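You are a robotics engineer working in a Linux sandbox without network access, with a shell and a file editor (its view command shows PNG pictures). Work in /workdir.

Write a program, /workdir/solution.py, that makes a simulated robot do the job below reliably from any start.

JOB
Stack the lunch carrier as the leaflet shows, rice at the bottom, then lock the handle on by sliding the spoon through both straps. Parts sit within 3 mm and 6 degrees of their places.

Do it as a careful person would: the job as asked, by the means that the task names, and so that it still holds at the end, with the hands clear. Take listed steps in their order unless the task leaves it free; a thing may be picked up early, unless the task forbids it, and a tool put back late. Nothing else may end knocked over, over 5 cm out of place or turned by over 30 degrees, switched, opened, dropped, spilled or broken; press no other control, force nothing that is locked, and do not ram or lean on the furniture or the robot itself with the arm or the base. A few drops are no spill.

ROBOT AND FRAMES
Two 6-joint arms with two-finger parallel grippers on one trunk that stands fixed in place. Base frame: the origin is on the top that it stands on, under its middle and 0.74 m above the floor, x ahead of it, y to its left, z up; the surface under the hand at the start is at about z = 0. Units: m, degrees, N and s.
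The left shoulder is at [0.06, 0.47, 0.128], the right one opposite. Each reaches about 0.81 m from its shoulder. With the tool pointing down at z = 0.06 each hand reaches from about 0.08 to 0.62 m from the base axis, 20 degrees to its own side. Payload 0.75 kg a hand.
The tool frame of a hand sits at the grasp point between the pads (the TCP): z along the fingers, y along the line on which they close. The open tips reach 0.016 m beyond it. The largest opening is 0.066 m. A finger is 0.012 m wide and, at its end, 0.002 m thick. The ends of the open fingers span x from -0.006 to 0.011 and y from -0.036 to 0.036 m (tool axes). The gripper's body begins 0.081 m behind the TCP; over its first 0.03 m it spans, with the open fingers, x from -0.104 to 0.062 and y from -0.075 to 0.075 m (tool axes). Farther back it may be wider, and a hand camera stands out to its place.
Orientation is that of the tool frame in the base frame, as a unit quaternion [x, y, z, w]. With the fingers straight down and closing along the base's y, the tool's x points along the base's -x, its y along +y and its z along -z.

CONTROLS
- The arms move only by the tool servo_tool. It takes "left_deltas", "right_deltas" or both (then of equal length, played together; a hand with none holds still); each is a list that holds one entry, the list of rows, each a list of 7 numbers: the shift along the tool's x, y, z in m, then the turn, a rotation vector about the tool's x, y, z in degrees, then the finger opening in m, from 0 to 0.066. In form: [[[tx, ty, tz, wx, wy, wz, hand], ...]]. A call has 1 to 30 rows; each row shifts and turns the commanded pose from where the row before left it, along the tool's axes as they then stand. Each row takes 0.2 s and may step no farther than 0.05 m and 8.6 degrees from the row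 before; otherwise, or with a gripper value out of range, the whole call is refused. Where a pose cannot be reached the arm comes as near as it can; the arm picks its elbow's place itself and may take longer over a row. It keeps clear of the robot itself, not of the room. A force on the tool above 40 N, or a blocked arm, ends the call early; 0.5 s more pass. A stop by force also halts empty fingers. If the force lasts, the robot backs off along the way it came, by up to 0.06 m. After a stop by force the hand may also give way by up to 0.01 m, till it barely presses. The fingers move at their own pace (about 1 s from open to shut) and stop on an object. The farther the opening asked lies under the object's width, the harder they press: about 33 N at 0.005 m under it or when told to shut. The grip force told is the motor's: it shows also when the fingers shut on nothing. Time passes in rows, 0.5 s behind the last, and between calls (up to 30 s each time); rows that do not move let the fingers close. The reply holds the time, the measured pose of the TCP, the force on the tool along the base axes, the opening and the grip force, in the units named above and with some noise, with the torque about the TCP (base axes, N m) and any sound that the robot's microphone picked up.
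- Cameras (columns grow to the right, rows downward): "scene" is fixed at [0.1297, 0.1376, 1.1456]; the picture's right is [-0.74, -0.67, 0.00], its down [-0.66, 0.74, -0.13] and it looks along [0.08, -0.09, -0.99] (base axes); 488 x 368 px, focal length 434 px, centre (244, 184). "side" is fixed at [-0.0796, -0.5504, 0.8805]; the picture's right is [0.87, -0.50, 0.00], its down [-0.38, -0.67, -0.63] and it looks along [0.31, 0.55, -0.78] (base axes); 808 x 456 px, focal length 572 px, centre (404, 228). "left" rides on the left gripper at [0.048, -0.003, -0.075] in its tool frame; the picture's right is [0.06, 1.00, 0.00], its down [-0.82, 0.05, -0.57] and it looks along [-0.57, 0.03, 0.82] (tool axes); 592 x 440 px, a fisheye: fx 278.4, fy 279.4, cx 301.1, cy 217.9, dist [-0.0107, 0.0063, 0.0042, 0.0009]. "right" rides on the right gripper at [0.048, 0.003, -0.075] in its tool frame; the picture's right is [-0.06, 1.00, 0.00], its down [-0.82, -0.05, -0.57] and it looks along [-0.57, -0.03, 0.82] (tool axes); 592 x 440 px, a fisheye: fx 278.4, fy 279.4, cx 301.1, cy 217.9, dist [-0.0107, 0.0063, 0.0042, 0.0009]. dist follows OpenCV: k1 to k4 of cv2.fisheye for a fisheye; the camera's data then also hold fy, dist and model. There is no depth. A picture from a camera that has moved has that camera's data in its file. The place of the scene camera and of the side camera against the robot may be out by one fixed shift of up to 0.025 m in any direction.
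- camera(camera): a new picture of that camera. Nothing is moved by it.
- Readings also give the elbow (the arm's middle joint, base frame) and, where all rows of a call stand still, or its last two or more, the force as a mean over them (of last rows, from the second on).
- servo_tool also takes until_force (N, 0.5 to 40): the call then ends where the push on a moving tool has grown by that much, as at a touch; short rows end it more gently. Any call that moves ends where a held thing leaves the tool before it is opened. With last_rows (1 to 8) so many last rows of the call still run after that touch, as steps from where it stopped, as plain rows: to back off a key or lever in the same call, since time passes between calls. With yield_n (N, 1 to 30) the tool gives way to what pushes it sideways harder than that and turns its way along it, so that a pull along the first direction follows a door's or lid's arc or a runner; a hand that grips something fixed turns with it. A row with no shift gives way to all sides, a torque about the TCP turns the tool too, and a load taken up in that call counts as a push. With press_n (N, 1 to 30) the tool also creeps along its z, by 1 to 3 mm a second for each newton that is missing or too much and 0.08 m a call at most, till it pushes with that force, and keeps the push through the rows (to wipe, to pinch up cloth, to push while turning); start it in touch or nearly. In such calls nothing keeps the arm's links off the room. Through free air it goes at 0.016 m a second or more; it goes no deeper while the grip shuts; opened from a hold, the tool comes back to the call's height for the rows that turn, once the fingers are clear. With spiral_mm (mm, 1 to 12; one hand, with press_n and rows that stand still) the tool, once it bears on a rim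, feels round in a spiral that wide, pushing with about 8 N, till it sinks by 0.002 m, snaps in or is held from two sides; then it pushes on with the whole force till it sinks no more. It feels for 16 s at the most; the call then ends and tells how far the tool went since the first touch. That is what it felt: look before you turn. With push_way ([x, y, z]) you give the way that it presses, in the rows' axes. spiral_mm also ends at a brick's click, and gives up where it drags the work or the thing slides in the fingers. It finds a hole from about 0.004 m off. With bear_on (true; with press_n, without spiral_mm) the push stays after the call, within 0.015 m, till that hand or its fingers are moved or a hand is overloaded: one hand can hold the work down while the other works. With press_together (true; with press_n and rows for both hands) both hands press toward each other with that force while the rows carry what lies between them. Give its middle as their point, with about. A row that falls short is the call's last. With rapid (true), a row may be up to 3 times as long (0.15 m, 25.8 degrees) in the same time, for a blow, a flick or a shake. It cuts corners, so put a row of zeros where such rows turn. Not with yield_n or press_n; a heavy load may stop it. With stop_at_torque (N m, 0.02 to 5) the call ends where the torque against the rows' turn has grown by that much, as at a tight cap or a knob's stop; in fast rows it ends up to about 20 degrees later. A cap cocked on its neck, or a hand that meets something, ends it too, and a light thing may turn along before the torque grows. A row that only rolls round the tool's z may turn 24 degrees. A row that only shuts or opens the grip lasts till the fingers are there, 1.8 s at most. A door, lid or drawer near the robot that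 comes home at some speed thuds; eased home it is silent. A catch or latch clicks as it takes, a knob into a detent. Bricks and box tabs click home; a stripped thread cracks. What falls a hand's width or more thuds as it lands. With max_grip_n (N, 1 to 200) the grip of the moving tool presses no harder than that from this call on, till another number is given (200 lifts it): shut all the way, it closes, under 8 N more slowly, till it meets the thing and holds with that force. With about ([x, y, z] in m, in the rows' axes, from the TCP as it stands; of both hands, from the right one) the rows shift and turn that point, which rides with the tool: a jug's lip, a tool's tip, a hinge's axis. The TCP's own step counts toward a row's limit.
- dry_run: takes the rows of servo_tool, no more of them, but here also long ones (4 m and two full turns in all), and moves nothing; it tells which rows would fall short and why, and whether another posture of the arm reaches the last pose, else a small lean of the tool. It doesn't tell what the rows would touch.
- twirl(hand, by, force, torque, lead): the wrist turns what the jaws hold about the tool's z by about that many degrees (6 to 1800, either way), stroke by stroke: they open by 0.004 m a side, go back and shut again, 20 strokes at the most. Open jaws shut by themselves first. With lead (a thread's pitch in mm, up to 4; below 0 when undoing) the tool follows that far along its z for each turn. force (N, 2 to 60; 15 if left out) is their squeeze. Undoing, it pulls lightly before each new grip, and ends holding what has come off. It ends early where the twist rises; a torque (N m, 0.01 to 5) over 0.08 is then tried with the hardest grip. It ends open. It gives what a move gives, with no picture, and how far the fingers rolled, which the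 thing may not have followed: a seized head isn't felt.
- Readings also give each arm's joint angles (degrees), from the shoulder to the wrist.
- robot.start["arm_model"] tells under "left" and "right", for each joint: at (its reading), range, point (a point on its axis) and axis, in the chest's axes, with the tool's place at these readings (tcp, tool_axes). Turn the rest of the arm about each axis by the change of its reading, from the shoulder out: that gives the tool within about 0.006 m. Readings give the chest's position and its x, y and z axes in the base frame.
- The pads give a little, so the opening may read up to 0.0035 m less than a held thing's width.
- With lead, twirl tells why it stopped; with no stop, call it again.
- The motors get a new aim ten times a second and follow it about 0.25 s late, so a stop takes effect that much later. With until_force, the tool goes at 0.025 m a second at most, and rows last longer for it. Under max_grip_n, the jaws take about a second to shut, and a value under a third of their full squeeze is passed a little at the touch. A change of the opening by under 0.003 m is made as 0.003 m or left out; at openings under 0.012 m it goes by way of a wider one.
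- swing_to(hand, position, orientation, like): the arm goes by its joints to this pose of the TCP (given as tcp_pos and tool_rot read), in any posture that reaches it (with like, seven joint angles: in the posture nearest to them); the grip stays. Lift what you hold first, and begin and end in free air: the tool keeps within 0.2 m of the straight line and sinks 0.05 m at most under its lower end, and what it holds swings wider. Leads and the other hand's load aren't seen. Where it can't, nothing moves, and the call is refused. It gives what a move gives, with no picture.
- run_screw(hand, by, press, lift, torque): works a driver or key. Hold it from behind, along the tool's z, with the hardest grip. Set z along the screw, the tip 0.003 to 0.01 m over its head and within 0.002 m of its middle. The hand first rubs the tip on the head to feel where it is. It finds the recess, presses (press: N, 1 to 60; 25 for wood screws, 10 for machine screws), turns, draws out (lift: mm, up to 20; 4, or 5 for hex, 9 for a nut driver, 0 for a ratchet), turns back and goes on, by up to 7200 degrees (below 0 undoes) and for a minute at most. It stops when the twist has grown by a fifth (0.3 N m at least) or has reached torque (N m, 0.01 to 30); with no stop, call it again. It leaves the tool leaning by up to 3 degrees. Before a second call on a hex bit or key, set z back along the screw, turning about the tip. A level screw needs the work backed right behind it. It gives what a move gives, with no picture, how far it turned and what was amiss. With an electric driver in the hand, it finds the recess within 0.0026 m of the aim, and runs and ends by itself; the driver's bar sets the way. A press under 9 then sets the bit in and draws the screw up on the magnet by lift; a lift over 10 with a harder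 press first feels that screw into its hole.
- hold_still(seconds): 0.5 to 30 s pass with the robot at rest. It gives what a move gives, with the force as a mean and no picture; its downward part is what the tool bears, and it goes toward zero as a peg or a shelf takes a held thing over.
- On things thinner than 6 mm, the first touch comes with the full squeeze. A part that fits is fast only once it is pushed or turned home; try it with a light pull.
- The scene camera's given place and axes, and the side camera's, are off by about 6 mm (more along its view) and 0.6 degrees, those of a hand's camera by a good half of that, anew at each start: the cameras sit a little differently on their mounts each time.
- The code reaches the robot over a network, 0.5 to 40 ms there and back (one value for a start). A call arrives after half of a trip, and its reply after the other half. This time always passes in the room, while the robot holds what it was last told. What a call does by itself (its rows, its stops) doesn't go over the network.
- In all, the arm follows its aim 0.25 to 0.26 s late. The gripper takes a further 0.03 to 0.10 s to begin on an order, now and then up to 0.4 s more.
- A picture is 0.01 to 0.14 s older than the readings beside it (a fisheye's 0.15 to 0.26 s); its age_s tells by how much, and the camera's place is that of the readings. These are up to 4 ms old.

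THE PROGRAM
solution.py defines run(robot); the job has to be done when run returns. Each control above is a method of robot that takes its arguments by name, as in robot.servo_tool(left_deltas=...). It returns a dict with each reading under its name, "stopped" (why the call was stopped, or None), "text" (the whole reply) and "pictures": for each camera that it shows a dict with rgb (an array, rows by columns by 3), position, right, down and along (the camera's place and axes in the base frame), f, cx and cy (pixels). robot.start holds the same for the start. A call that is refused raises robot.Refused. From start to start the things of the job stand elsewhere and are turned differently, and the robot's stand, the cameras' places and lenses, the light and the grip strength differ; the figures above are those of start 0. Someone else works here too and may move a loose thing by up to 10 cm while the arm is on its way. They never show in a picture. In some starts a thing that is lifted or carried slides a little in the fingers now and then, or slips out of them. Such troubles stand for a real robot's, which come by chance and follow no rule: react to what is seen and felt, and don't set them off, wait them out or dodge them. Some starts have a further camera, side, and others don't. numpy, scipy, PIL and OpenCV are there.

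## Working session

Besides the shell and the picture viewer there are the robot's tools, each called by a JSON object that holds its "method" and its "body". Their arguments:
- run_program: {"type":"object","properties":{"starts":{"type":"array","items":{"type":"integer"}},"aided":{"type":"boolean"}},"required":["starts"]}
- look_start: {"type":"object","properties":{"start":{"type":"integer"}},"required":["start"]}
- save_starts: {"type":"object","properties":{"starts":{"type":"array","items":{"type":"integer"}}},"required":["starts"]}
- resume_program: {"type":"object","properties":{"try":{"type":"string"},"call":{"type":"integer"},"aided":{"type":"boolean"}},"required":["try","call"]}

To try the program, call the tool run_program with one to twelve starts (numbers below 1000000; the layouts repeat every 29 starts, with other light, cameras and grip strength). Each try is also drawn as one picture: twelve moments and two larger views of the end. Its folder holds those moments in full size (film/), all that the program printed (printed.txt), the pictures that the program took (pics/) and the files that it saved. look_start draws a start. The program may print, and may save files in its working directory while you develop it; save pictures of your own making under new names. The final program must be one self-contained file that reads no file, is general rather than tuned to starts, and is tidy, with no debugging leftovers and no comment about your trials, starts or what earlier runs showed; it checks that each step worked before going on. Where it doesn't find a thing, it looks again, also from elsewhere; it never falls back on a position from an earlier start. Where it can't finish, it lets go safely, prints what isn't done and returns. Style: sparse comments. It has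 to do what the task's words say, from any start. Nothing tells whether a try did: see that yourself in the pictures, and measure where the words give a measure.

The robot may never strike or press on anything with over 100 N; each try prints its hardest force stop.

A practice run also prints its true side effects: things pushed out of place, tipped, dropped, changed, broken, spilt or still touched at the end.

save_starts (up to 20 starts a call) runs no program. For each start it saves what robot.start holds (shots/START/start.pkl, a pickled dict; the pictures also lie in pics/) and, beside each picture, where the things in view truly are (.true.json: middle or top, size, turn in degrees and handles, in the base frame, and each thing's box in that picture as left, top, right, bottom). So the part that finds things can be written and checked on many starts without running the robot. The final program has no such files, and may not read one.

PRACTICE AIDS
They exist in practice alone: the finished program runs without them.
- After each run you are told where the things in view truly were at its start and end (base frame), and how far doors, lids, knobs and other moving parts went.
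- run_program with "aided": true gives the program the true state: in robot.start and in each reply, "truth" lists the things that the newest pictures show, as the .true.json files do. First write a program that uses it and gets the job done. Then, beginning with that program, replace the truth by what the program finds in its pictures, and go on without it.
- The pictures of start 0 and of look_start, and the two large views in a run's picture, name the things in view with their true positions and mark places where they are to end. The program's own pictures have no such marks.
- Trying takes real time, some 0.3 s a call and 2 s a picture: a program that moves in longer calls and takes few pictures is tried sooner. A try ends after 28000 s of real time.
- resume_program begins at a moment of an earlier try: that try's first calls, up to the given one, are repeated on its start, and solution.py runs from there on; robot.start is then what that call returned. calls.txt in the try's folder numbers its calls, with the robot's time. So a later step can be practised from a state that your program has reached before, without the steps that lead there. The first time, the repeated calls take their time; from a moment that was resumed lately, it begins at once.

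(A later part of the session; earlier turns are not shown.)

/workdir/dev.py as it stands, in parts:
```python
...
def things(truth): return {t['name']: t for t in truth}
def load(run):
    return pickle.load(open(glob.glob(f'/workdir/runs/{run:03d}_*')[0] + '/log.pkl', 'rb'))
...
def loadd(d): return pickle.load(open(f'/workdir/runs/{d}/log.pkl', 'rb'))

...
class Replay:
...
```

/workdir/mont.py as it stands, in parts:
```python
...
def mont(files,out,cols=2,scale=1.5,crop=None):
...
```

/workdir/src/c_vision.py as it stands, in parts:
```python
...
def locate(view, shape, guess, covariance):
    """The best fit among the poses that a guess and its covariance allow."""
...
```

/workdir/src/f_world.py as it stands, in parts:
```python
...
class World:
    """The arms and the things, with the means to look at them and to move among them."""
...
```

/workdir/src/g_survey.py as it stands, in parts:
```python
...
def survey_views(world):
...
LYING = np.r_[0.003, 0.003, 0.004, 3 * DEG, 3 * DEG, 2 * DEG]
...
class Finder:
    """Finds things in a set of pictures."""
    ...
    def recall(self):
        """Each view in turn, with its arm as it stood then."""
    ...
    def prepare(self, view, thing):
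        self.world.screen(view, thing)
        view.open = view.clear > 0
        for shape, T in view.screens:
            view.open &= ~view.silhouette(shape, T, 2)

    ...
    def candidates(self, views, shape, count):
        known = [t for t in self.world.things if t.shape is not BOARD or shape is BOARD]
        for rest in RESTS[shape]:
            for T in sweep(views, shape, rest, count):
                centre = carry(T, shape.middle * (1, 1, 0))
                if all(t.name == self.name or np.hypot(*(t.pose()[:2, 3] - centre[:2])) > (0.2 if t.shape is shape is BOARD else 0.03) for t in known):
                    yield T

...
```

```bash
cd /workdir && cat src/g_survey.py dev.py t13.py exp/rec.py exp/s1.py build.py mont.py
```

```text
SURVEY = {'left': [(0.33, 0.30, -80, 0), (0.27, 0.30, 0, 0), (0.43, 0.33, 0, 0), (0.36, 0.47, 70, -12), (0.40, 0.40, -130, 12)],
          'right': [(0.38, -0.33, -50, -12), (0.27, -0.22, 0, 0), (0.41, -0.21, 0, 0), (0.33, -0.17, 90, 0), (0.36, -0.26, 150, 12)]}


def pointing(p, yaw, lean=0.0, toward=0.0):
    """A tool pose with the fingers down, tipped by lean degrees toward a bearing."""
    return pose(p) @ turned(heading(toward - 90), lean) @ turned(EZ, yaw) @ DOWN


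def survey_views(world):
    for arm in world.arms:
        T = arm.tool.pose()
        outward = bearing(T[:3, 3] - arm.shoulder)
        raised = (pointing((*T[:2, 3], 0.3), yaw_of(T @ DOWN), lean, outward) for lean in range(0, 45, 3))
        arm.grip(OPEN)
        arm.glide(next((P for P in raised if leeway(arm.joints(P)) > 2), T), 0.02)
    for arm in world.arms:
        for x, y, yaw, lean in SURVEY[arm.side]:
            world.travel(arm, pointing((x, y, 0.3), yaw, lean, bearing((x, y, 0) - arm.shoulder) + 90))
            yield world.picture(arm)


LYING = np.r_[0.003, 0.003, 0.004, 3 * DEG, 3 * DEG, 2 * DEG]
NEW = np.r_[0.03, 0.03, 0.004, 3 * DEG, 3 * DEG, 10 * DEG]
STANDING = np.r_[0.03, 0.03, 0.0003, 0.1 * DEG, 0.1 * DEG, 10 * DEG]
RESTS = {POT: (0.008,), TIER: (0.008,), FRAME: (0,), BOARD: (0,), LID: (0.008,), HANDLE: (0.008,), SPOON: (0.019, 0.009)}
FOODS = {'rice': None, 'sambar': 17, 'kootu': 47, 'beans': 105, 'beetroot': 330}


class Finder:
    """Finds things in a set of pictures."""

    def __init__(self, world, views):
        self.world, self.views = world, views

    def recall(self):
        """Each view in turn, with its arm as it stood then."""
        readings = [arm.reading for arm in self.world.arms]
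        for view in self.views:
            view.arm.stands_at(view.reading)
            view.T = view.arm.camera.pose()
            yield view
        for arm, reading in zip(self.world.arms, readings):
            arm.stands_at(reading)

    def prepare(self, view, thing):
        self.world.screen(view, thing)
        view.open = view.clear > 0
        for shape, T in view.screens:
            view.open &= ~view.silhouette(shape, T, 2)

    def judge(self, views, shape, T):
        """How well the worst part of a shape shows near a pose, and the pose as the best view has it."""
        sigma = np.minimum(LYING, STANDING * 3) if shape in (FRAME, BOARD) else LYING
        views = sorted(views, key=lambda view: -view.outline(shape, T, 12.0)[:, 6].sum())[:4]
        fits = [locate(view, shape, T, np.diag(sigma ** 2)) for view in views]
        found, shown = np.sum([(fit.found, fit.shown) for fit in fits], 0)
        shares = found / (shown + 6)
        return (shares.min() + shares.mean()) / 2, max(fits, key=lambda fit: fit.found.sum()).T

    def candidates(self, views, shape, count):
        known = [t for t in self.world.things if t.shape is not BOARD or shape is BOARD]
        for rest in RESTS[shape]:
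            for T in sweep(views, shape, rest, count):
                centre = carry(T, shape.middle * (1, 1, 0))
                if all(t.name == self.name or np.hypot(*(t.pose()[:2, 3] - centre[:2])) > (0.2 if t.shape is shape is BOARD else 0.03) for t in known):
                    yield T

    def search(self, name, shape, thing=None):
        """Looks for a thing all over the table and, if it is there, tells the filter."""
        self.name = name
        for view in self.recall():
            self.prepare(view, thing)
        judged = [self.judge(self.views, shape, T) for T in self.candidates(self.views, shape, 5)]
        proof, T = max(judged, key=lambda pair: pair[0], default=(0, None))
        self.proofs = sorted(round(j[0], 2) for j in judged)[::-1]
        if proof < 0.3:
            return None
        level = shape in (FRAME, BOARD)
        T, sigma = (flat(*T[:2, 3], 0, yaw_of(T)), STANDING) if level else (T, NEW)
        thing = thing or self.world.add(name, shape, T, sigma)
        thing.put(None, T, np.minimum(sigma, 1.5 * LYING))
        for view in self.recall():
            self.world.see(view, thing)
        return thing

    def find_tiers(self):
        """Finds the round pots, which set the arms right, and then their foods and their lugs."""
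        world, pots, self.name = self.world, {}, None
        for view in self.recall():
            for pot in sorted(pots, key=lambda pot: -len(view.outline(POT, pot.pose(), 12.0))):
                pots[pot] += world.see(view, pot, 0.35) is not None
            self.prepare(view, None)
            for T in list(self.candidates([view], POT, 5)):
                world.screen(view, None)
                fit = locate(view, POT, T, np.diag(LYING ** 2))
                if fit.share > 0.4 and fit.extent > 90 and all(np.hypot(*gap(p.pose(), T)[:2]) > 0.09 for p in pots):
                    pot = world.add('pot', POT, flat(*fit.T[:2, 3], 0.008), NEW)
                    pots[pot] = int(world.see(view, pot) is not None)
        self.pots = pots
        pots = sorted(pots, key=lambda pot: -pots[pot])
        colours = [self.food_colour(pot) for pot in pots]
        self.colours = colours
        cost = np.array([[mismatch(colour, hue) + 0.6 / (1 + self.pots[pot]) for hue in FOODS.values()] for pot, colour in zip(pots, colours)])
        world.things = [t for t in world.things if t.shape is not POT]
        for i, j in zip(*linear_sum_assignment(cost.reshape(-1, len(FOODS)))):
            pots[i].name = list(FOODS)[j]
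            world.things.append(pots[i])
        for tier in [t for t in world.things if t.shape is POT]:
            for view in self.views:
                world.screen(view, tier)
            tier.shape, tier.local = TIER, best_turn(self.views, TIER, tier.pose())
            for view in self.recall():
                world.see(view, tier)

    def food_colour(self, pot):
        points = carry(pot.pose(), mm(lathe((8, 30), (16, 30), (24, 30), (30, 30), n=16)))
        samples = [np.zeros((0, 3))]
        for view in self.recall():
            self.world.screen(view, pot)
            keep = view.shows(points) & (unit(view.T[:3, 3] - points)[:, 2] > 0.62)
            samples.append(view.sample(view.pixels(points)[None])[0][keep])
        samples = np.vstack(samples)
        return np.median(samples, 0) if len(samples) else np.zeros(3)


def mismatch(colour, hue):
    """How unlike a food a colour is; rice has no hue."""
    h, saturation, _ = cv2.cvtColor(np.float32([[colour]]), cv2.COLOR_RGB2HSV)[0, 0]
    return 2.5 * saturation if hue is None else abs(wrap(h - hue)) / 40 + 3 * max(0, 0.45 - saturation)
import glob, pickle, json, time, sys
import numpy as np
np.set_printoptions(precision=4, suppress=True, linewidth=200)
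for _f in sorted(glob.glob('/workdir/src/*.py')): exec(compile(open(_f).read(), _f, 'exec'))
from mont import mont
def overlay(view, items, k=2, box=None, colour=(0, 255, 255), step=3.0):
    im = cv2.resize(np.ascontiguousarray(view.image[..., ::-1].clip(0,255).astype(np.uint8)), None, fx=k, fy=k, interpolation=cv2.INTER_CUBIC)
    for it in items:
        shape, T = it[:2]; col = it[2] if len(it) > 2 else colour
        P = view.outline(shape, T, step)[:, :3]
        for u, v in (view.pixels(carry(T, P)) + .5) * k - .5:
            cv2.circle(im, (int(u * 16), int(v * 16)), 12 if k < 4 else 20, col, -1, cv2.LINE_AA, 4)
    if box is not None:
        x0, y0, x1, y1 = (np.array(box).clip(0) * k).astype(int); im = im[y0:y1, x0:x1]
    return im
def crop_of(view, shape, T, m=12):
    uv = view.pixels(carry(T, view.outline(shape, T)[:, :3])); return np.r_[uv.min(0) - m, uv.max(0) + m]
SPOON_Z = 0.0043
def true_pose(t):
    n = t['name']; x, y, z = t['centre']
    z0 = z - t['size'][2] / 2
    if 'board' in n: z0 = 0
    if 'spoon' in n: z0 += SPOON_Z
    return flat(x, y, z0, t['yaw'])
def shape_of(n):
    return TIER if 'tier' in n else FRAME if 'frame' in n else LID if 'lid' in n else HANDLE if 'handle' in n else SPOON if 'spoon' in n else BOARD if 'board' in n else None
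def things(truth): return {t['name']: t for t in truth}
def load(run):
    return pickle.load(open(glob.glob(f'/workdir/runs/{run:03d}_*')[0] + '/log.pkl', 'rb'))
def dark_mask(view):
    g = cv2.GaussianBlur(view.rgb.astype(np.float32), (0, 0), 1.5)
    m = ((g.max(2) < 70) & (g.max(2) - g.min(2) < 16)).astype(np.uint8); m[:140] = 0
    m = cv2.morphologyEx(m, cv2.MORPH_OPEN, np.ones((7, 7)))
    view.clear[cv2.dilate(m, np.ones((7, 7))) > 0] = 0
def loadd(d): return pickle.load(open(f'/workdir/runs/{d}/log.pkl', 'rb'))

def unpack(r):
    r = dict(r)
    if r.get('pictures'): r['pictures'] = {c: dict(p, rgb=cv2.imdecode(p['rgb'], 1)) for c, p in r['pictures'].items()}
    return r
class Replay:
    Refused = RuntimeError
    def __init__(s, d):
        R = pickle.load(open(f'/workdir/runs/{d}/rec.pkl', 'rb')); s.start, s.calls, s.n = R['start'], R['calls'], 0
        s.truth = {}; s.note(s.start)
    def note(s, r):
        for t in r.get('truth', []): s.truth[t['name'] + ('' if 'board' not in t['name'] else ' L' if t['centre'][1] > 0 else ' R')] = t
    def __getattr__(s, name):
        def call(**kw):
            if name != 'camera' and s.calls[s.n][0] == 'camera': return s.last
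            while s.calls[s.n][0] != name: s.n += 1
            r = unpack(s.calls[s.n][2]); s.n += 1; s.note(r)
            if name != 'camera': s.last = r
            return r
        return call
from scipy.spatial import cKDTree
from scipy.optimize import least_squares
import inspect
def fitshape(fn, names, data, rounds=4, sigma=spread(5, 3), fixed={}, prior=2.0):
    """data: list of [view, T, args]"""
    sig = inspect.signature(fn).parameters; sigma0 = sigma
    p0 = np.array([fixed.get(n, sig[n].default if n in sig else inspect.signature(pot_shape).parameters[n].default) for n in names], float); p = p0.copy()
    make = lambda p, a: fn(*a, **{**fixed, **dict(zip(names, p))})
    for it in range(rounds):
        A = np.diag(np.ones(len(p)) / prior ** 2); b = -(p - p0) / prior ** 2; shares = []; cache = {}
        for d in data:
            v, T, a = d[:3]; anchor = d[3] if len(d) > 3 else T; sigma = d[4] if len(d) > 4 else sigma0
            if a not in cache: cache[a] = [make(p, a)] + [make(p + 0.2 * e, a) for e in np.eye(len(p))]
            sh = cache[a][0]
            f = Fit(v, sh, T, anchor, np.diag(sigma ** -2.), (1.5, 1.2, 1, 1, .8)); d[1] = T = f.T; shares.append(f.share)
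            o = v.outline(sh, T, 3.0)
            if len(o) < 10: continue
            uv, way, J = v.motion(o, T); off, tr = v.match(uv, way, 1.3 if it < rounds - 1 else 1.0); nrm = way[:, ::-1] * (1, -1)
            K = []
            for s2 in cache[a][1:]:
                o2 = s2.outline(carry(inv(T), v.T[:3, 3]), 0.7 / v.f[0])
                i = cKDTree(np.c_[o2[:, :3], np.abs(o2[:, 3:6]) * .003]).query(np.c_[o[:, :3], np.abs(o[:, 3:6]) * .003])[1]
                dd = o2[i, :3] - o[:, :3]; dd -= o2[i, 3:6] * (dd * o2[i, 3:6]).sum(1)[:, None]
                K.append((J[:, :3] * (dd @ T[:3, :3].T)).sum(1) * (np.linalg.norm(dd, axis=1) < .002) / 0.2)
            K = np.array(K).T; w = o[:, 6] * tr / 2
            Hj = np.linalg.inv(J.T @ (J * w[:, None]) + np.diag(sigma ** -2.)); C = K.T @ (J * w[:, None])
            A += K.T @ (K * w[:, None]) - C @ Hj @ C.T; b += K.T @ (w * off) - C @ Hj @ (J.T @ (w * off) - sigma ** -2. * gap(T, anchor))
        p = p + np.linalg.solve(A, b)
    print(fn.__name__, 'share', np.round(np.mean(shares), 3), ' '.join(f'{n}={x:.2f}±{s:.2f}' for n, x, s in zip(names, p, np.sqrt(np.diag(np.linalg.inv(A))))))
    return dict(zip(names, p))
from dev import *
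for d in sys.argv[1:]:
    r=Replay(d); w=World(r); t0=time.time()
    views=list(survey_views(w)); F=Finder(w,views); t1=time.time()
    F.find_tiers(); t2=time.time()
    print(d,'pots',sorted(F.pots.values())[::-1],[tuple(np.round(cv2.cvtColor(np.float32([[c]]),cv2.COLOR_RGB2HSV)[0,0,:2]*(1,100)).astype(int).tolist()) for c in F.colours])
    s=''
    for n,sh in (('frame',FRAME),('board',BOARD),('board2',BOARD),('handle',HANDLE),('lid',LID),('spoon',SPOON)):
        F.search(n,sh); s+=f' {n} {[float(x) for x in F.proofs[:3]]}'
    print('  ',s,'time',round(t1-t0),round(t2-t1),round(time.time()-t2)); s=''
    for t in w.things:
        T=t.pose(); c=[u for k,u in r.truth.items() if t.name[:5] in k]; u=min(c,key=lambda u:np.hypot(*(T[:2,3]-u['centre'][:2])))
        e=carry(T,(0,0,u['size'][2]/2 if t.shape not in (SPOON,BOARD) else 0))-u['centre']
        if t.shape is BOARD: e[2]=0
        s+=f" {t.name}{(e*1000).round().astype(int).tolist()}y{wrap(yaw_of(T)-u['yaw'],180) if t.shape is not LID else 0:.0f}t{tilt_of(T)-u['tilt']:.0f}"
    print('  ',s.replace(', ',','))
    mont([overlay(v,[(t.shape,t.pose()) for t in w.things if not setattr(v,'screens',[])],1,step=5) for v in F.recall()],f'v/{d}.png',4,0.8)
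import pickle, time
np.set_printoptions(precision=4, suppress=True, linewidth=200)
class Recorder:
    def __init__(s, robot):
        s.robot = robot; s.start = robot.start; s.Refused = robot.Refused; s.calls = []; s.truth = {}; s.n = 0
        s.note(robot.start)
    def note(s, r):
        for t in r.get('truth', []): s.truth[t['name'] + ('' if 'board' not in t['name'] else ' L' if t['centre'][1] > 0 else ' R')] = t
    def __getattr__(s, name):
        def call(**kw):
            r = getattr(s.robot, name)(**kw); s.n += 1; s.note(r); s.last = r if name != 'camera' else s.__dict__.get('last')
            k = dict(r)
            if r.get('pictures'): k['pictures'] = {c: dict(p, rgb=cv2.imencode('.png', p['rgb'])[1]) for c, p in r['pictures'].items()}
            s.calls.append((name, kw, k)); return r
        return call
    def save(s): pickle.dump({'start': s.start, 'calls': s.calls}, open('rec.pkl', 'wb'))
def run(robot):
    r = Recorder(robot); w = World(r)
    try:
        for v in survey_views(w): pass
    finally: r.save()
import glob, sys
src=''.join(open(f).read() for f in sorted(glob.glob('/workdir/src/*.py')))
for extra in sys.argv[1:]: src+='\n\n'+open(f'/workdir/exp/{extra}.py').read()
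open('/workdir/solution.py','w').write(src)
compile(src,'solution.py','exec'); print(len(src.splitlines()),'lines')
import sys,cv2,numpy as np
def mont(files,out,cols=2,scale=1.5,crop=None):
    ims=[]
    for f in files:
        im=cv2.imread(f) if isinstance(f,str) else f
        if crop: im=im[crop[1]:crop[3],crop[0]:crop[2]]
        im=cv2.resize(im,None,fx=scale,fy=scale,interpolation=cv2.INTER_CUBIC if scale>1 else cv2.INTER_AREA)
        if isinstance(f,str): cv2.putText(im,f.split('/')[-1][:-4],(4,16),0,0.5,(0,255,255),1)
        ims.append(im)
    h=max(i.shape[0] for i in ims);w=max(i.shape[1] for i in ims)
    ims=[cv2.copyMakeBorder(i,0,h-i.shape[0],0,w-i.shape[1],0) for i in ims]
    while len(ims)%cols: ims.append(np.zeros_like(ims[0]))
    cv2.imwrite(out,np.vstack([np.hstack(ims[i:i+cols]) for i in range(0,len(ims),cols)]))
if __name__=='__main__':
    import glob
    d=sys.argv[1];cols=int(sys.argv[2]);sc=float(sys.argv[3])
    mont([glob.glob(f'{d}/pics/{int(n):03d}_*.png')[0] for n in sys.argv[4:]],'v/m.png',cols,sc)
```

View /workdir/start0/pics/000_side.png

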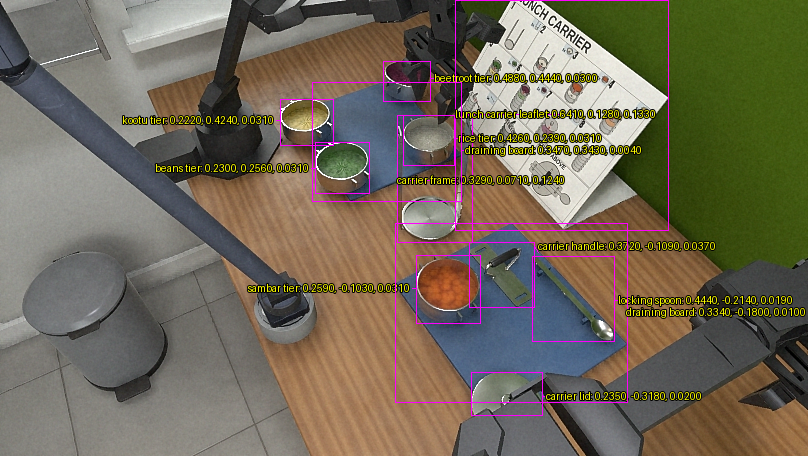

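```bash
cd /workdir && export OMP_NUM_THREADS=1 OPENBLAS_NUM_THREADS=1 && cat > t14.py <<'E'
from dev import *
for d in sys.argv[1:]:
    r=Replay(d); w=World(r)
    views=list(survey_views(w)); F=Finder(w,views); F.name=None
    print(d)
    for k,view in enumerate(F.recall()):
        F.prepare(view,None); s=f' v{k}'
        for T in list(F.candidates([view],POT,6)):
            fit=locate(view,POT,T,np.diag(LYING**2))
            if fit.share<.3 or fit.extent<60: continue
            u=min([u for n,u in r.truth.items() if 'board' not in n],key=lambda u:np.hypot(*(T[:2,3]-u['centre'][:2])))
            s+=f" | {u['name'].replace('carrier ','')[:5]} d{1000*np.hypot(*(T[:2,3]-u['centre'][:2])):.0f} s{fit.share:.2f} e{fit.extent:.0f} u{fit.surprise:.0f} z{fit.T[2,3]*1000:.0f}"
        print(s)
E
python t14.py 007_start0 007_start6 007_start16
```

```text
007_start0
 v0 | beans d13 s0.77 e155 u2 z5 | rice  d16 s0.55 e139 u2 z13 | frame d21 s0.43 e129 u2 z5 | samba d14 s0.56 e90 u1 z10 | beetr d20 s0.60 e114 u5 z8 | beans d24 s0.41 e161 u24 z14
 v1 | beans d10 s0.86 e140 u1 z6 | kootu d14 s0.77 e155 u3 z3 | rice  d16 s0.51 e110 u3 z12 | beetr d23 s0.54 e102 u4 z8 | frame d17 s0.36 e135 u1 z5 | beans d14 s0.31 e160 u17 z7
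 v2 | rice  d11 s0.63 e158 u0 z8 | beetr d19 s0.55 e132 u8 z8 | frame d31 s0.43 e90 u3 z5 | rice  d19 s0.36 e161 u19 z8 | frame d49 s0.41 e92 u16 z12
 v3 | kootu d13 s0.73 e154 u3 z3 | beetr d12 s0.59 e119 u5 z12 | rice  d8 s0.59 e60 u1 z10
 v4 | frame d38 s0.46 e111 u2 z6 | beans d6 s0.60 e129 u1 z6 | kootu d8 s0.64 e98 u1 z5 | beetr d14 s0.54 e157 u2 z8 | rice  d6 s0.68 e70 u1 z10 | samba d11 s0.59 e79 u1 z8
 v5
 v6 | samba d28 s0.65 e157 u5 z-0 | lid d15 s0.39 e155 u4 z1 | frame d74 s0.35 e131 u7 z4 | rice  d59 s0.57 e63 u2 z7 | frame d56 s0.37 e128 u24 z-7
 v7 | frame d68 s0.33 e123 u7 z4 | rice  d53 s0.45 e81 u3 z5
 v8 | samba d24 s0.65 e158 u2 z5 | rice  d49 s0.47 e97 u3 z5 | frame d67 s0.34 e135 u6 z4 | beans d52 s0.39 e95 u4 z4 | samba d35 s0.48 e162 u22 z9
 v9 | lid d24 s0.40 e152 u5 z1 | samba d27 s0.52 e138 u5 z3 | frame d76 s0.36 e97 u13 z-0 | rice  d68 s0.44 e87 u2 z6 | handl d93 s0.35 e100 u10 z10
007_start6
 v0 | beans d16 s0.84 e150 u1 z5 | rice  d15 s0.55 e157 u1 z12 | samba d41 s0.45 e68 u3 z4
 v1 | kootu d22 s0.73 e143 u4 z15 | beans d18 s0.78 e151 u1 z9 | rice  d18 s0.50 e142 u3 z13 | kootu d11 s0.66 e144 u30 z17
 v2 | beetr d20 s0.70 e152 u5 z15 | rice  d14 s0.64 e146 u0 z6 | frame d53 s0.38 e76 u3 z5 | rice  d33 s0.47 e160 u24 z9
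 v3 | kootu d19 s0.64 e142 u3 z10 | beetr d19 s0.67 e141 u1 z7 | rice  d22 s0.51 e100 u2 z3 | beans d19 s0.70 e72 u3 z4
 v4 | rice  d16 s0.65 e121 u1 z5 | beetr d17 s0.83 e148 u4 z15 | beans d19 s0.66 e143 u2 z5 | kootu d20 s0.58 e107 u2 z11
 v5 | lid d13 s0.33 e80 u0 z6 | lid d8 s0.39 e90 u27 z-3
 v6 | samba d1 s0.80 e149 u2 z6 | lid d18 s0.32 e149 u9 z-1 | samba d18 s0.78 e152 u31 z6 | samba d17 s0.78 e134 u26 z5
 v7 | lid d15 s0.42 e106 u3 z3 | frame d32 s0.35 e81 u1 z6
 v8 | samba d2 s0.68 e155 u0 z10 | rice  d13 s0.64 e86 u1 z10 | frame d35 s0.31 e125 u2 z4 | beans d16 s0.35 e85 u2 z3 | samba d16 s0.52 e159 u20 z15 | beans d14 s0.36 e86 u1 z11
 v9 | lid d6 s0.44 e150 u9 z-3 | samba d5 s0.59 e135 u1 z10 | frame d42 s0.43 e62 u1 z7 | rice  d57 s0.33 e83 u0 z7
007_start16
 v0 | beans d3 s0.83 e148 u2 z7 | rice  d10 s0.55 e129 u3 z4 | frame d22 s0.31 e97 u1 z6 | beans d20 s0.55 e161 u26 z12
 v1 | kootu d10 s0.67 e132 u1 z10 | beans d7 s0.82 e140 u0 z7 | frame d23 s0.41 e123 u9 z-1 | rice  d16 s0.53 e90 u2 z7 | kootu d23 s0.36 e133 u26 z17
 v2 | rice  d6 s0.64 e136 u3 z3 | beetr d6 s0.59 e133 u12 z6 | rice  d23 s0.40 e141 u14 z15 | rice  d21 s0.51 e137 u27 z3
 v3 | kootu d7 s0.72 e117 u1 z10 | beetr d7 s0.54 e151 u12 z5 | beans d8 s0.78 e70 u1 z9 | kootu d27 s0.36 e118 u19 z8 | kootu d22 s0.36 e120 u17 z9
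 v4 | beans d6 s0.66 e138 u0 z10 | kootu d6 s0.68 e138 u0 z9 | beetr d2 s0.60 e102 u1 z9 | rice  d1 s0.57 e72 u1 z8 | frame d33 s0.37 e112 u0 z7 | kootu d23 s0.53 e140 u22 z13
 v5
 v6 | lid d22 s0.36 e153 u7 z-2 | samba d34 s0.50 e95 u1 z8 | frame d79 s0.34 e119 u19 z-5 | rice  d55 s0.49 e73 u3 z7 | frame d95 s0.30 e122 u9 z6 | samba d54 s0.50 e99 u30 z5
 v7 | rice  d68 s0.35 e125 u10 z9 | rice  d50 s0.34 e122 u10 z-0
 v8 | rice  d50 s0.41 e118 u6 z3 | samba d30 s0.35 e85 u0 z7 | lid d29 s0.40 e66 u1 z7 | beans d78 s0.38 e88 u4 z3 | samba d51 s0.36 e91 u18 z14
 v9 | lid d44 s0.37 e152 u19 z-4 | rice  d72 s0.33 e116 u4 z13
```

View /workdir/v/007_start0.png

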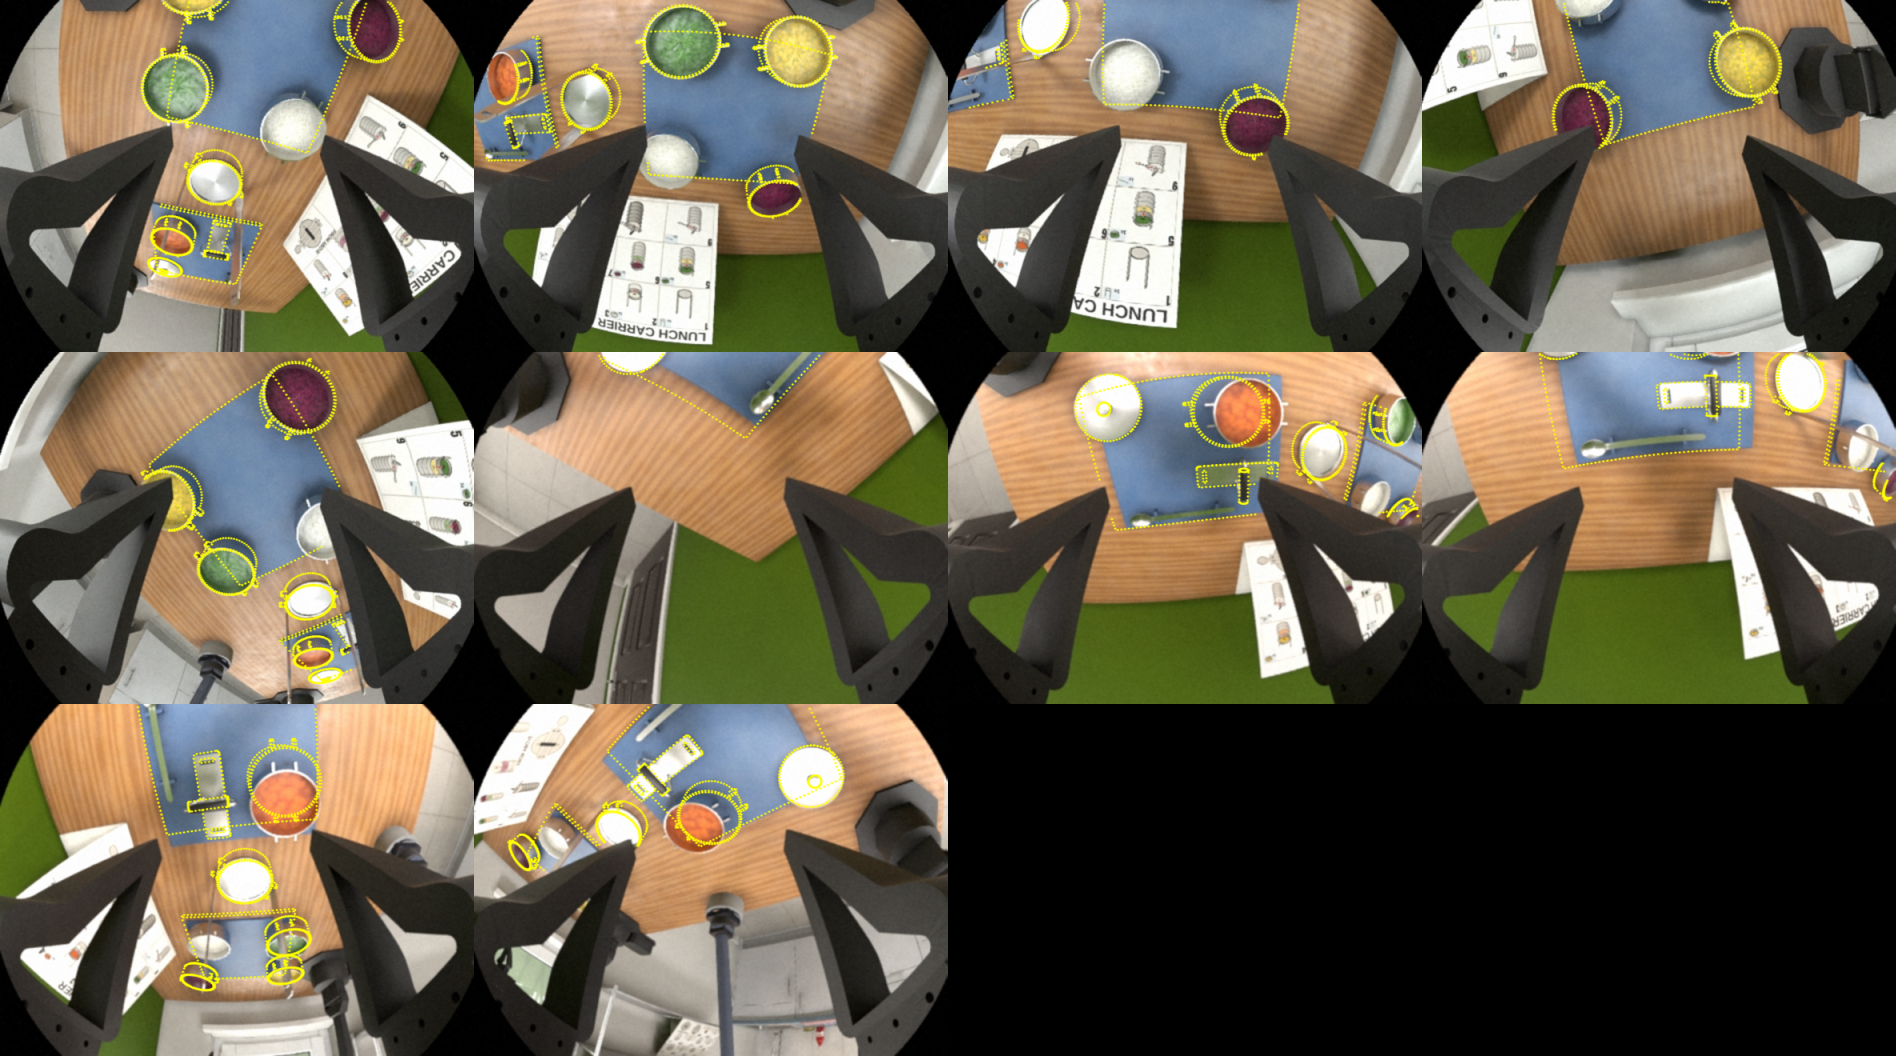

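```bash
cd /workdir && ls shots | head -40 | tr '\n' ' ' && python - <<'E'
from mont import mont
import glob
fs=[glob.glob(f'shots/{n}/pics/*scene.png')[0] for n in range(1,29,2)]
mont(fs,'v/m.png',5,0.75)
E
```

```text
0 1 10 11 12 13 14 15 16 17 18 19 2 20 21 22 23 24 25 26 27 28 3 4 5 6 7 8 9 
```

View /workdir/v/m.png

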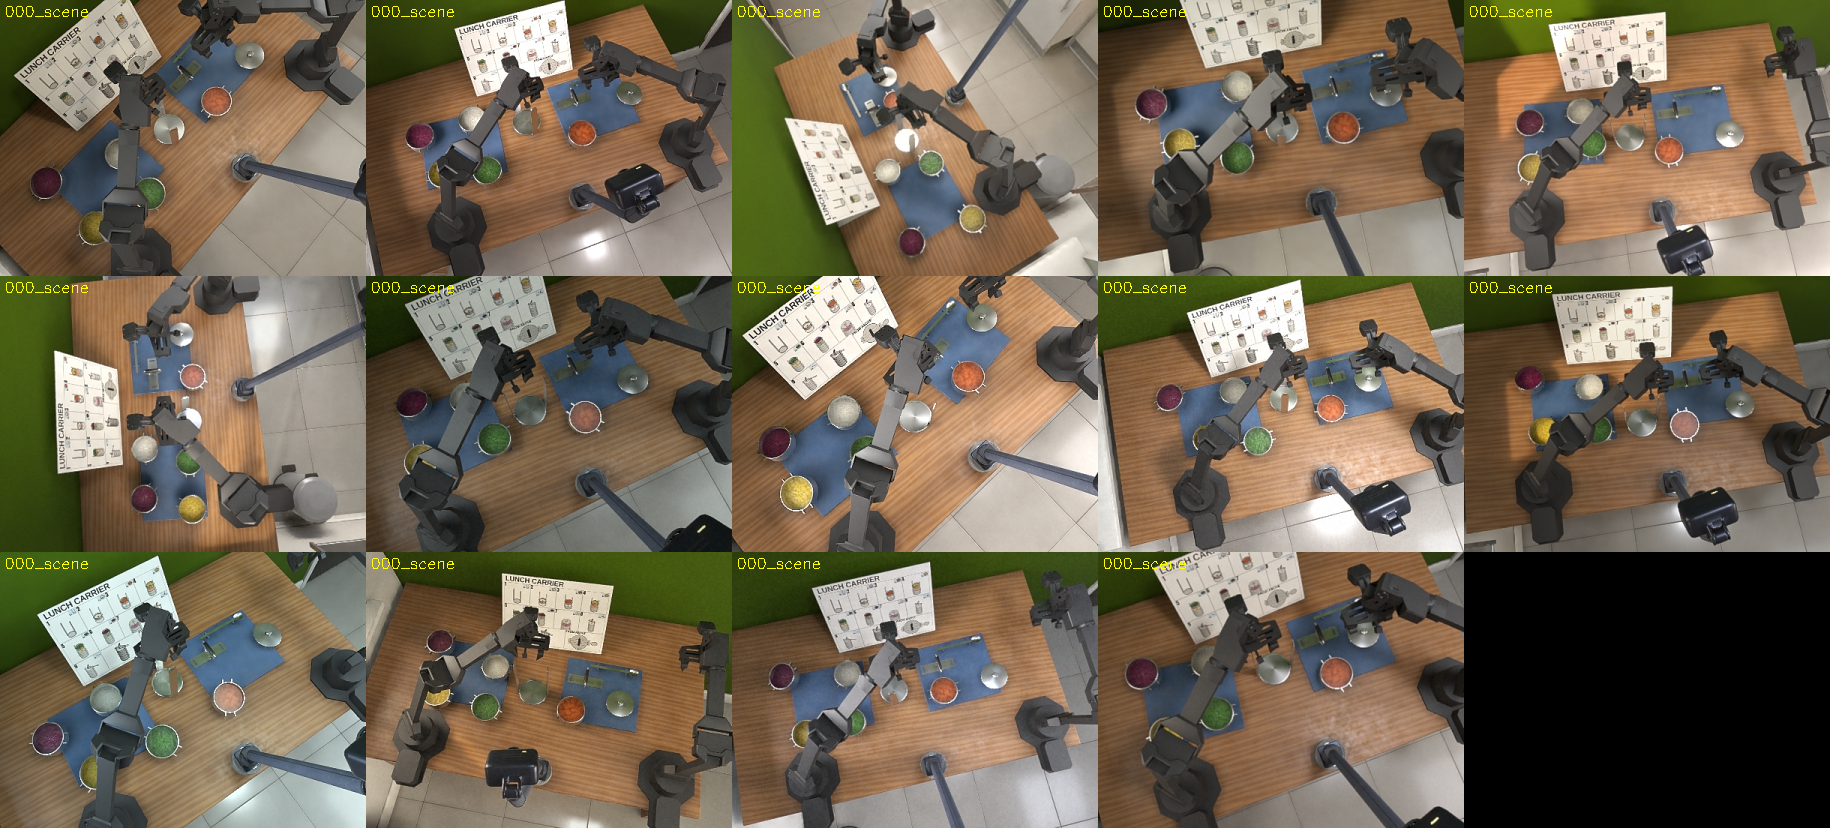

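```bash
cd /workdir && ls runs runs/006*/pics | head -80 | tr '\n' ' '; cat exp/e4.py | head -60
```

```text
runs: 003_start4 004_start4 005_start9 006_start11 006_start12 006_start27 007_start0 007_start13 007_start16 007_start18 007_start3 007_start6  runs/006_start11/pics: 000_left.json 000_left.png 000_right.json 000_right.png 000_scene.json 000_scene.png 000_side.json 000_side.png 006_left.json 006_left.png 008_left.json 008_left.png 010_left.json 010_left.png 013_left.json 013_left.png 015_left.json 015_left.png 017_left.json 017_left.png 020_left.json 020_left.png 022_left.json 022_left.png 024_left.json 024_left.png 026_left.json 026_left.png 029_left.json 029_left.png 031_left.json 031_left.png 033_left.json 033_left.png 036_left.json 036_left.png 038_left.json 038_left.png 040_left.json 040_left.png 043_left.json 043_left.png 045_left.json 045_left.png 047_left.json 047_left.png 050_left.json 050_left.png 052_left.json 052_left.png 055_left.json 055_left.png 057_left.json 057_left.png 059_left.json 059_left.png 062_left.json 062_left.png 064_left.json 064_left.png 069_left.json 069_left.png 071_left.json 071_left.png 073_left.json def run(robot):
    g = Rig(robot); rng = np.random.default_rng(int(robot.start['left_tcp_pos'][1]*1e4))
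    g.go('left', g.cmd['left'][0] + [0, 0.02, 0.035], tool(0, 8))
    g.go('left', [0.30, 0.33, 0.27], tool(-30, 0))
    g.go('right', [0.33, -0.33, 0.25], tool(30, 0))
    for h, s in (('left', 1), ('right', -1)):
        n = 0
        while n < 26:
            p = np.array([rng.uniform(0.22, 0.47), rng.uniform(0.22, 0.45) if s > 0 else rng.uniform(-0.36, -0.05), rng.uniform(0.13, 0.29)])
            psi = np.degrees(np.arctan2(p[1] - SH[h][1], p[0] - 0.06))
            R = tool(psi + rng.uniform(-35, 35), rng.uniform(-10, 35), rng.uniform(-100, 100))
            q = ik(h, p + [0, 0, 0.02], R)
            if q is None or q[3] < 30 or q[5] > 120 or q[5] < 25 or abs(q[6]) > 150 or abs(q[6] - g.last[h + '_joint angles'][6]) > 120: continue
            aim = p + R @ [0.048, 0, -0.075]; d = R @ [-0.25, 0, 0.97]; hit = aim - d * aim[2] / d[2]
            if not (0.22 < hit[0] < 0.46 and -0.33 < hit[1] < 0.47): continue
            g.go(h, p, R, step=0.04, turn=8, still=1); g.snap(h, 'cal'); n += 1
        g.go(h, [0.33, 0.33*s, 0.25], tool(-30*s, 0), still=1)
        g.go(h, [0.32, 0.46*s - (0.1 if s < 0 else -0.17), 0.10], tool(0, -15), still=1)
        for o in (0.066, 0.05, 0.035, 0.02, 0.003):
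            g.go(h, g.cmd[h][0], opening=o, still=2); g.snap(h, 'open')
        g.go(h, [0.3, 0.5*s, 0.25], tool(0, 0), opening=0.066)
    g.save()
```

```bash
cd /workdir && export OMP_NUM_THREADS=1 && cat > t15.py <<'E'
from dev import *
out=[]
for d in ['006_start11','006_start12','006_start27']:
    c=[]
    tr=things(json.load(open(glob.glob(f'shots/{d[9:]}/pics/*scene.true.json')[0]))) if False else None
    L=loadd(d)
    print(type(L), (L.keys() if isinstance(L,dict) else (len(L),L[0].keys() if isinstance(L[0],dict) else L[0][:2])))
    break
E
python t15.py; sed -n 1,30p t11.py
```

```text
<class 'list'> (62, dict_keys(['tag', 'cam', 'reply', 'last', 'pic']))
from dev import *
import collections
D=collections.defaultdict(list)
def prep(l):
    v=View(l['pic']); c=l['cam']; tool=pose(l['last'][c+'_tcp_pos'],Rotation.from_quat(l['last'][c+'_tool_rot']).as_matrix())
    o=l['last'][c+'_opening']; F=finger_shape(o); fit=locate(v,F,tool,np.diag(np.r_[.004,.004,.005,.01,.01,.01]**2))
    if l['tag']=='open': D['fing'].append([View(l['pic']),fit.T,(round(o,4),)])
    v.clear[v.silhouette(F,fit.T,4)]=0; v.maps={}
    return v
for run in ('006_start11','006_start12','006_start27'):
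    R=pickle.load(open(f'v/{run}.pkl','rb'))
    for l in loadd(run):
        v=prep(l)
        if l['tag']!='cal': continue
        v.T=[x for x in R[(run,l['cam'])] if np.allclose(x['rep'],v.T)][0]['true']
        tr=[t for t in l['reply']['truth'] if shape_of(t['name']) and 'board' not in t['name']]
        for t in tr:
            sh=shape_of(t['name']); G=true_pose(t)
            if t['tilt']>0 or np.linalg.norm(carry(G,sh.middle)-v.T[:3,3])>(.26 if sh is TIER else .33): continue
            v.screens=[(shape_of(u['name']),true_pose(u)) for u in tr if u is not t]
            f=locate(v,sh,G,np.diag(spread(1.5,.7)**2))
            if f.share>.33 and f.extent>110:
                import copy; v.maps={}; D[t['name'].split()[-1]].append([copy.copy(v),f.T,()])
L={l['tag']:l for l in load(3)}
for tag,name in [('rice','rice tier'),('beans','beans tier'),('handle','carrier handle'),('handle2','carrier handle'),('spoon','locking spoon'),('handle','locking spoon'),('lid','carrier lid'),('strap','carrier frame'),('base','carrier frame')]:
    l=L[tag];v=prep(l); t=things(l['reply']['truth'])[name];G=true_pose(t);sh=shape_of(name)
    A=lever(G[:3,3]-v.T[:3,3]); f=locate(v,sh,G,A@np.diag(spread(6,2.5)**2)@A.T); print(tag,name,round(f.share,2)); D[name.split()[-1]].insert(0,[v,f.T,()])
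for k in D:
    print(k,len(D[k]))
    for d in D[k]: d[0].maps={}; d[0].screens=[(Shape(s.pieces),T) for s,T in d[0].screens]
```

```bash
cd /workdir && export OMP_NUM_THREADS=1 && cat > t15.py <<'E'
from dev import *
L={l['tag']:l for l in load(3)}
ims=[cv2.cvtColor(np.asarray(L[t]['pic']['rgb']),cv2.COLOR_RGB2BGR) for t in ('handle','handle2','spoon','lid')]
mont(ims,'v/m.png',2,1.5)
E
python t15.py
```

```text
(no output)
```

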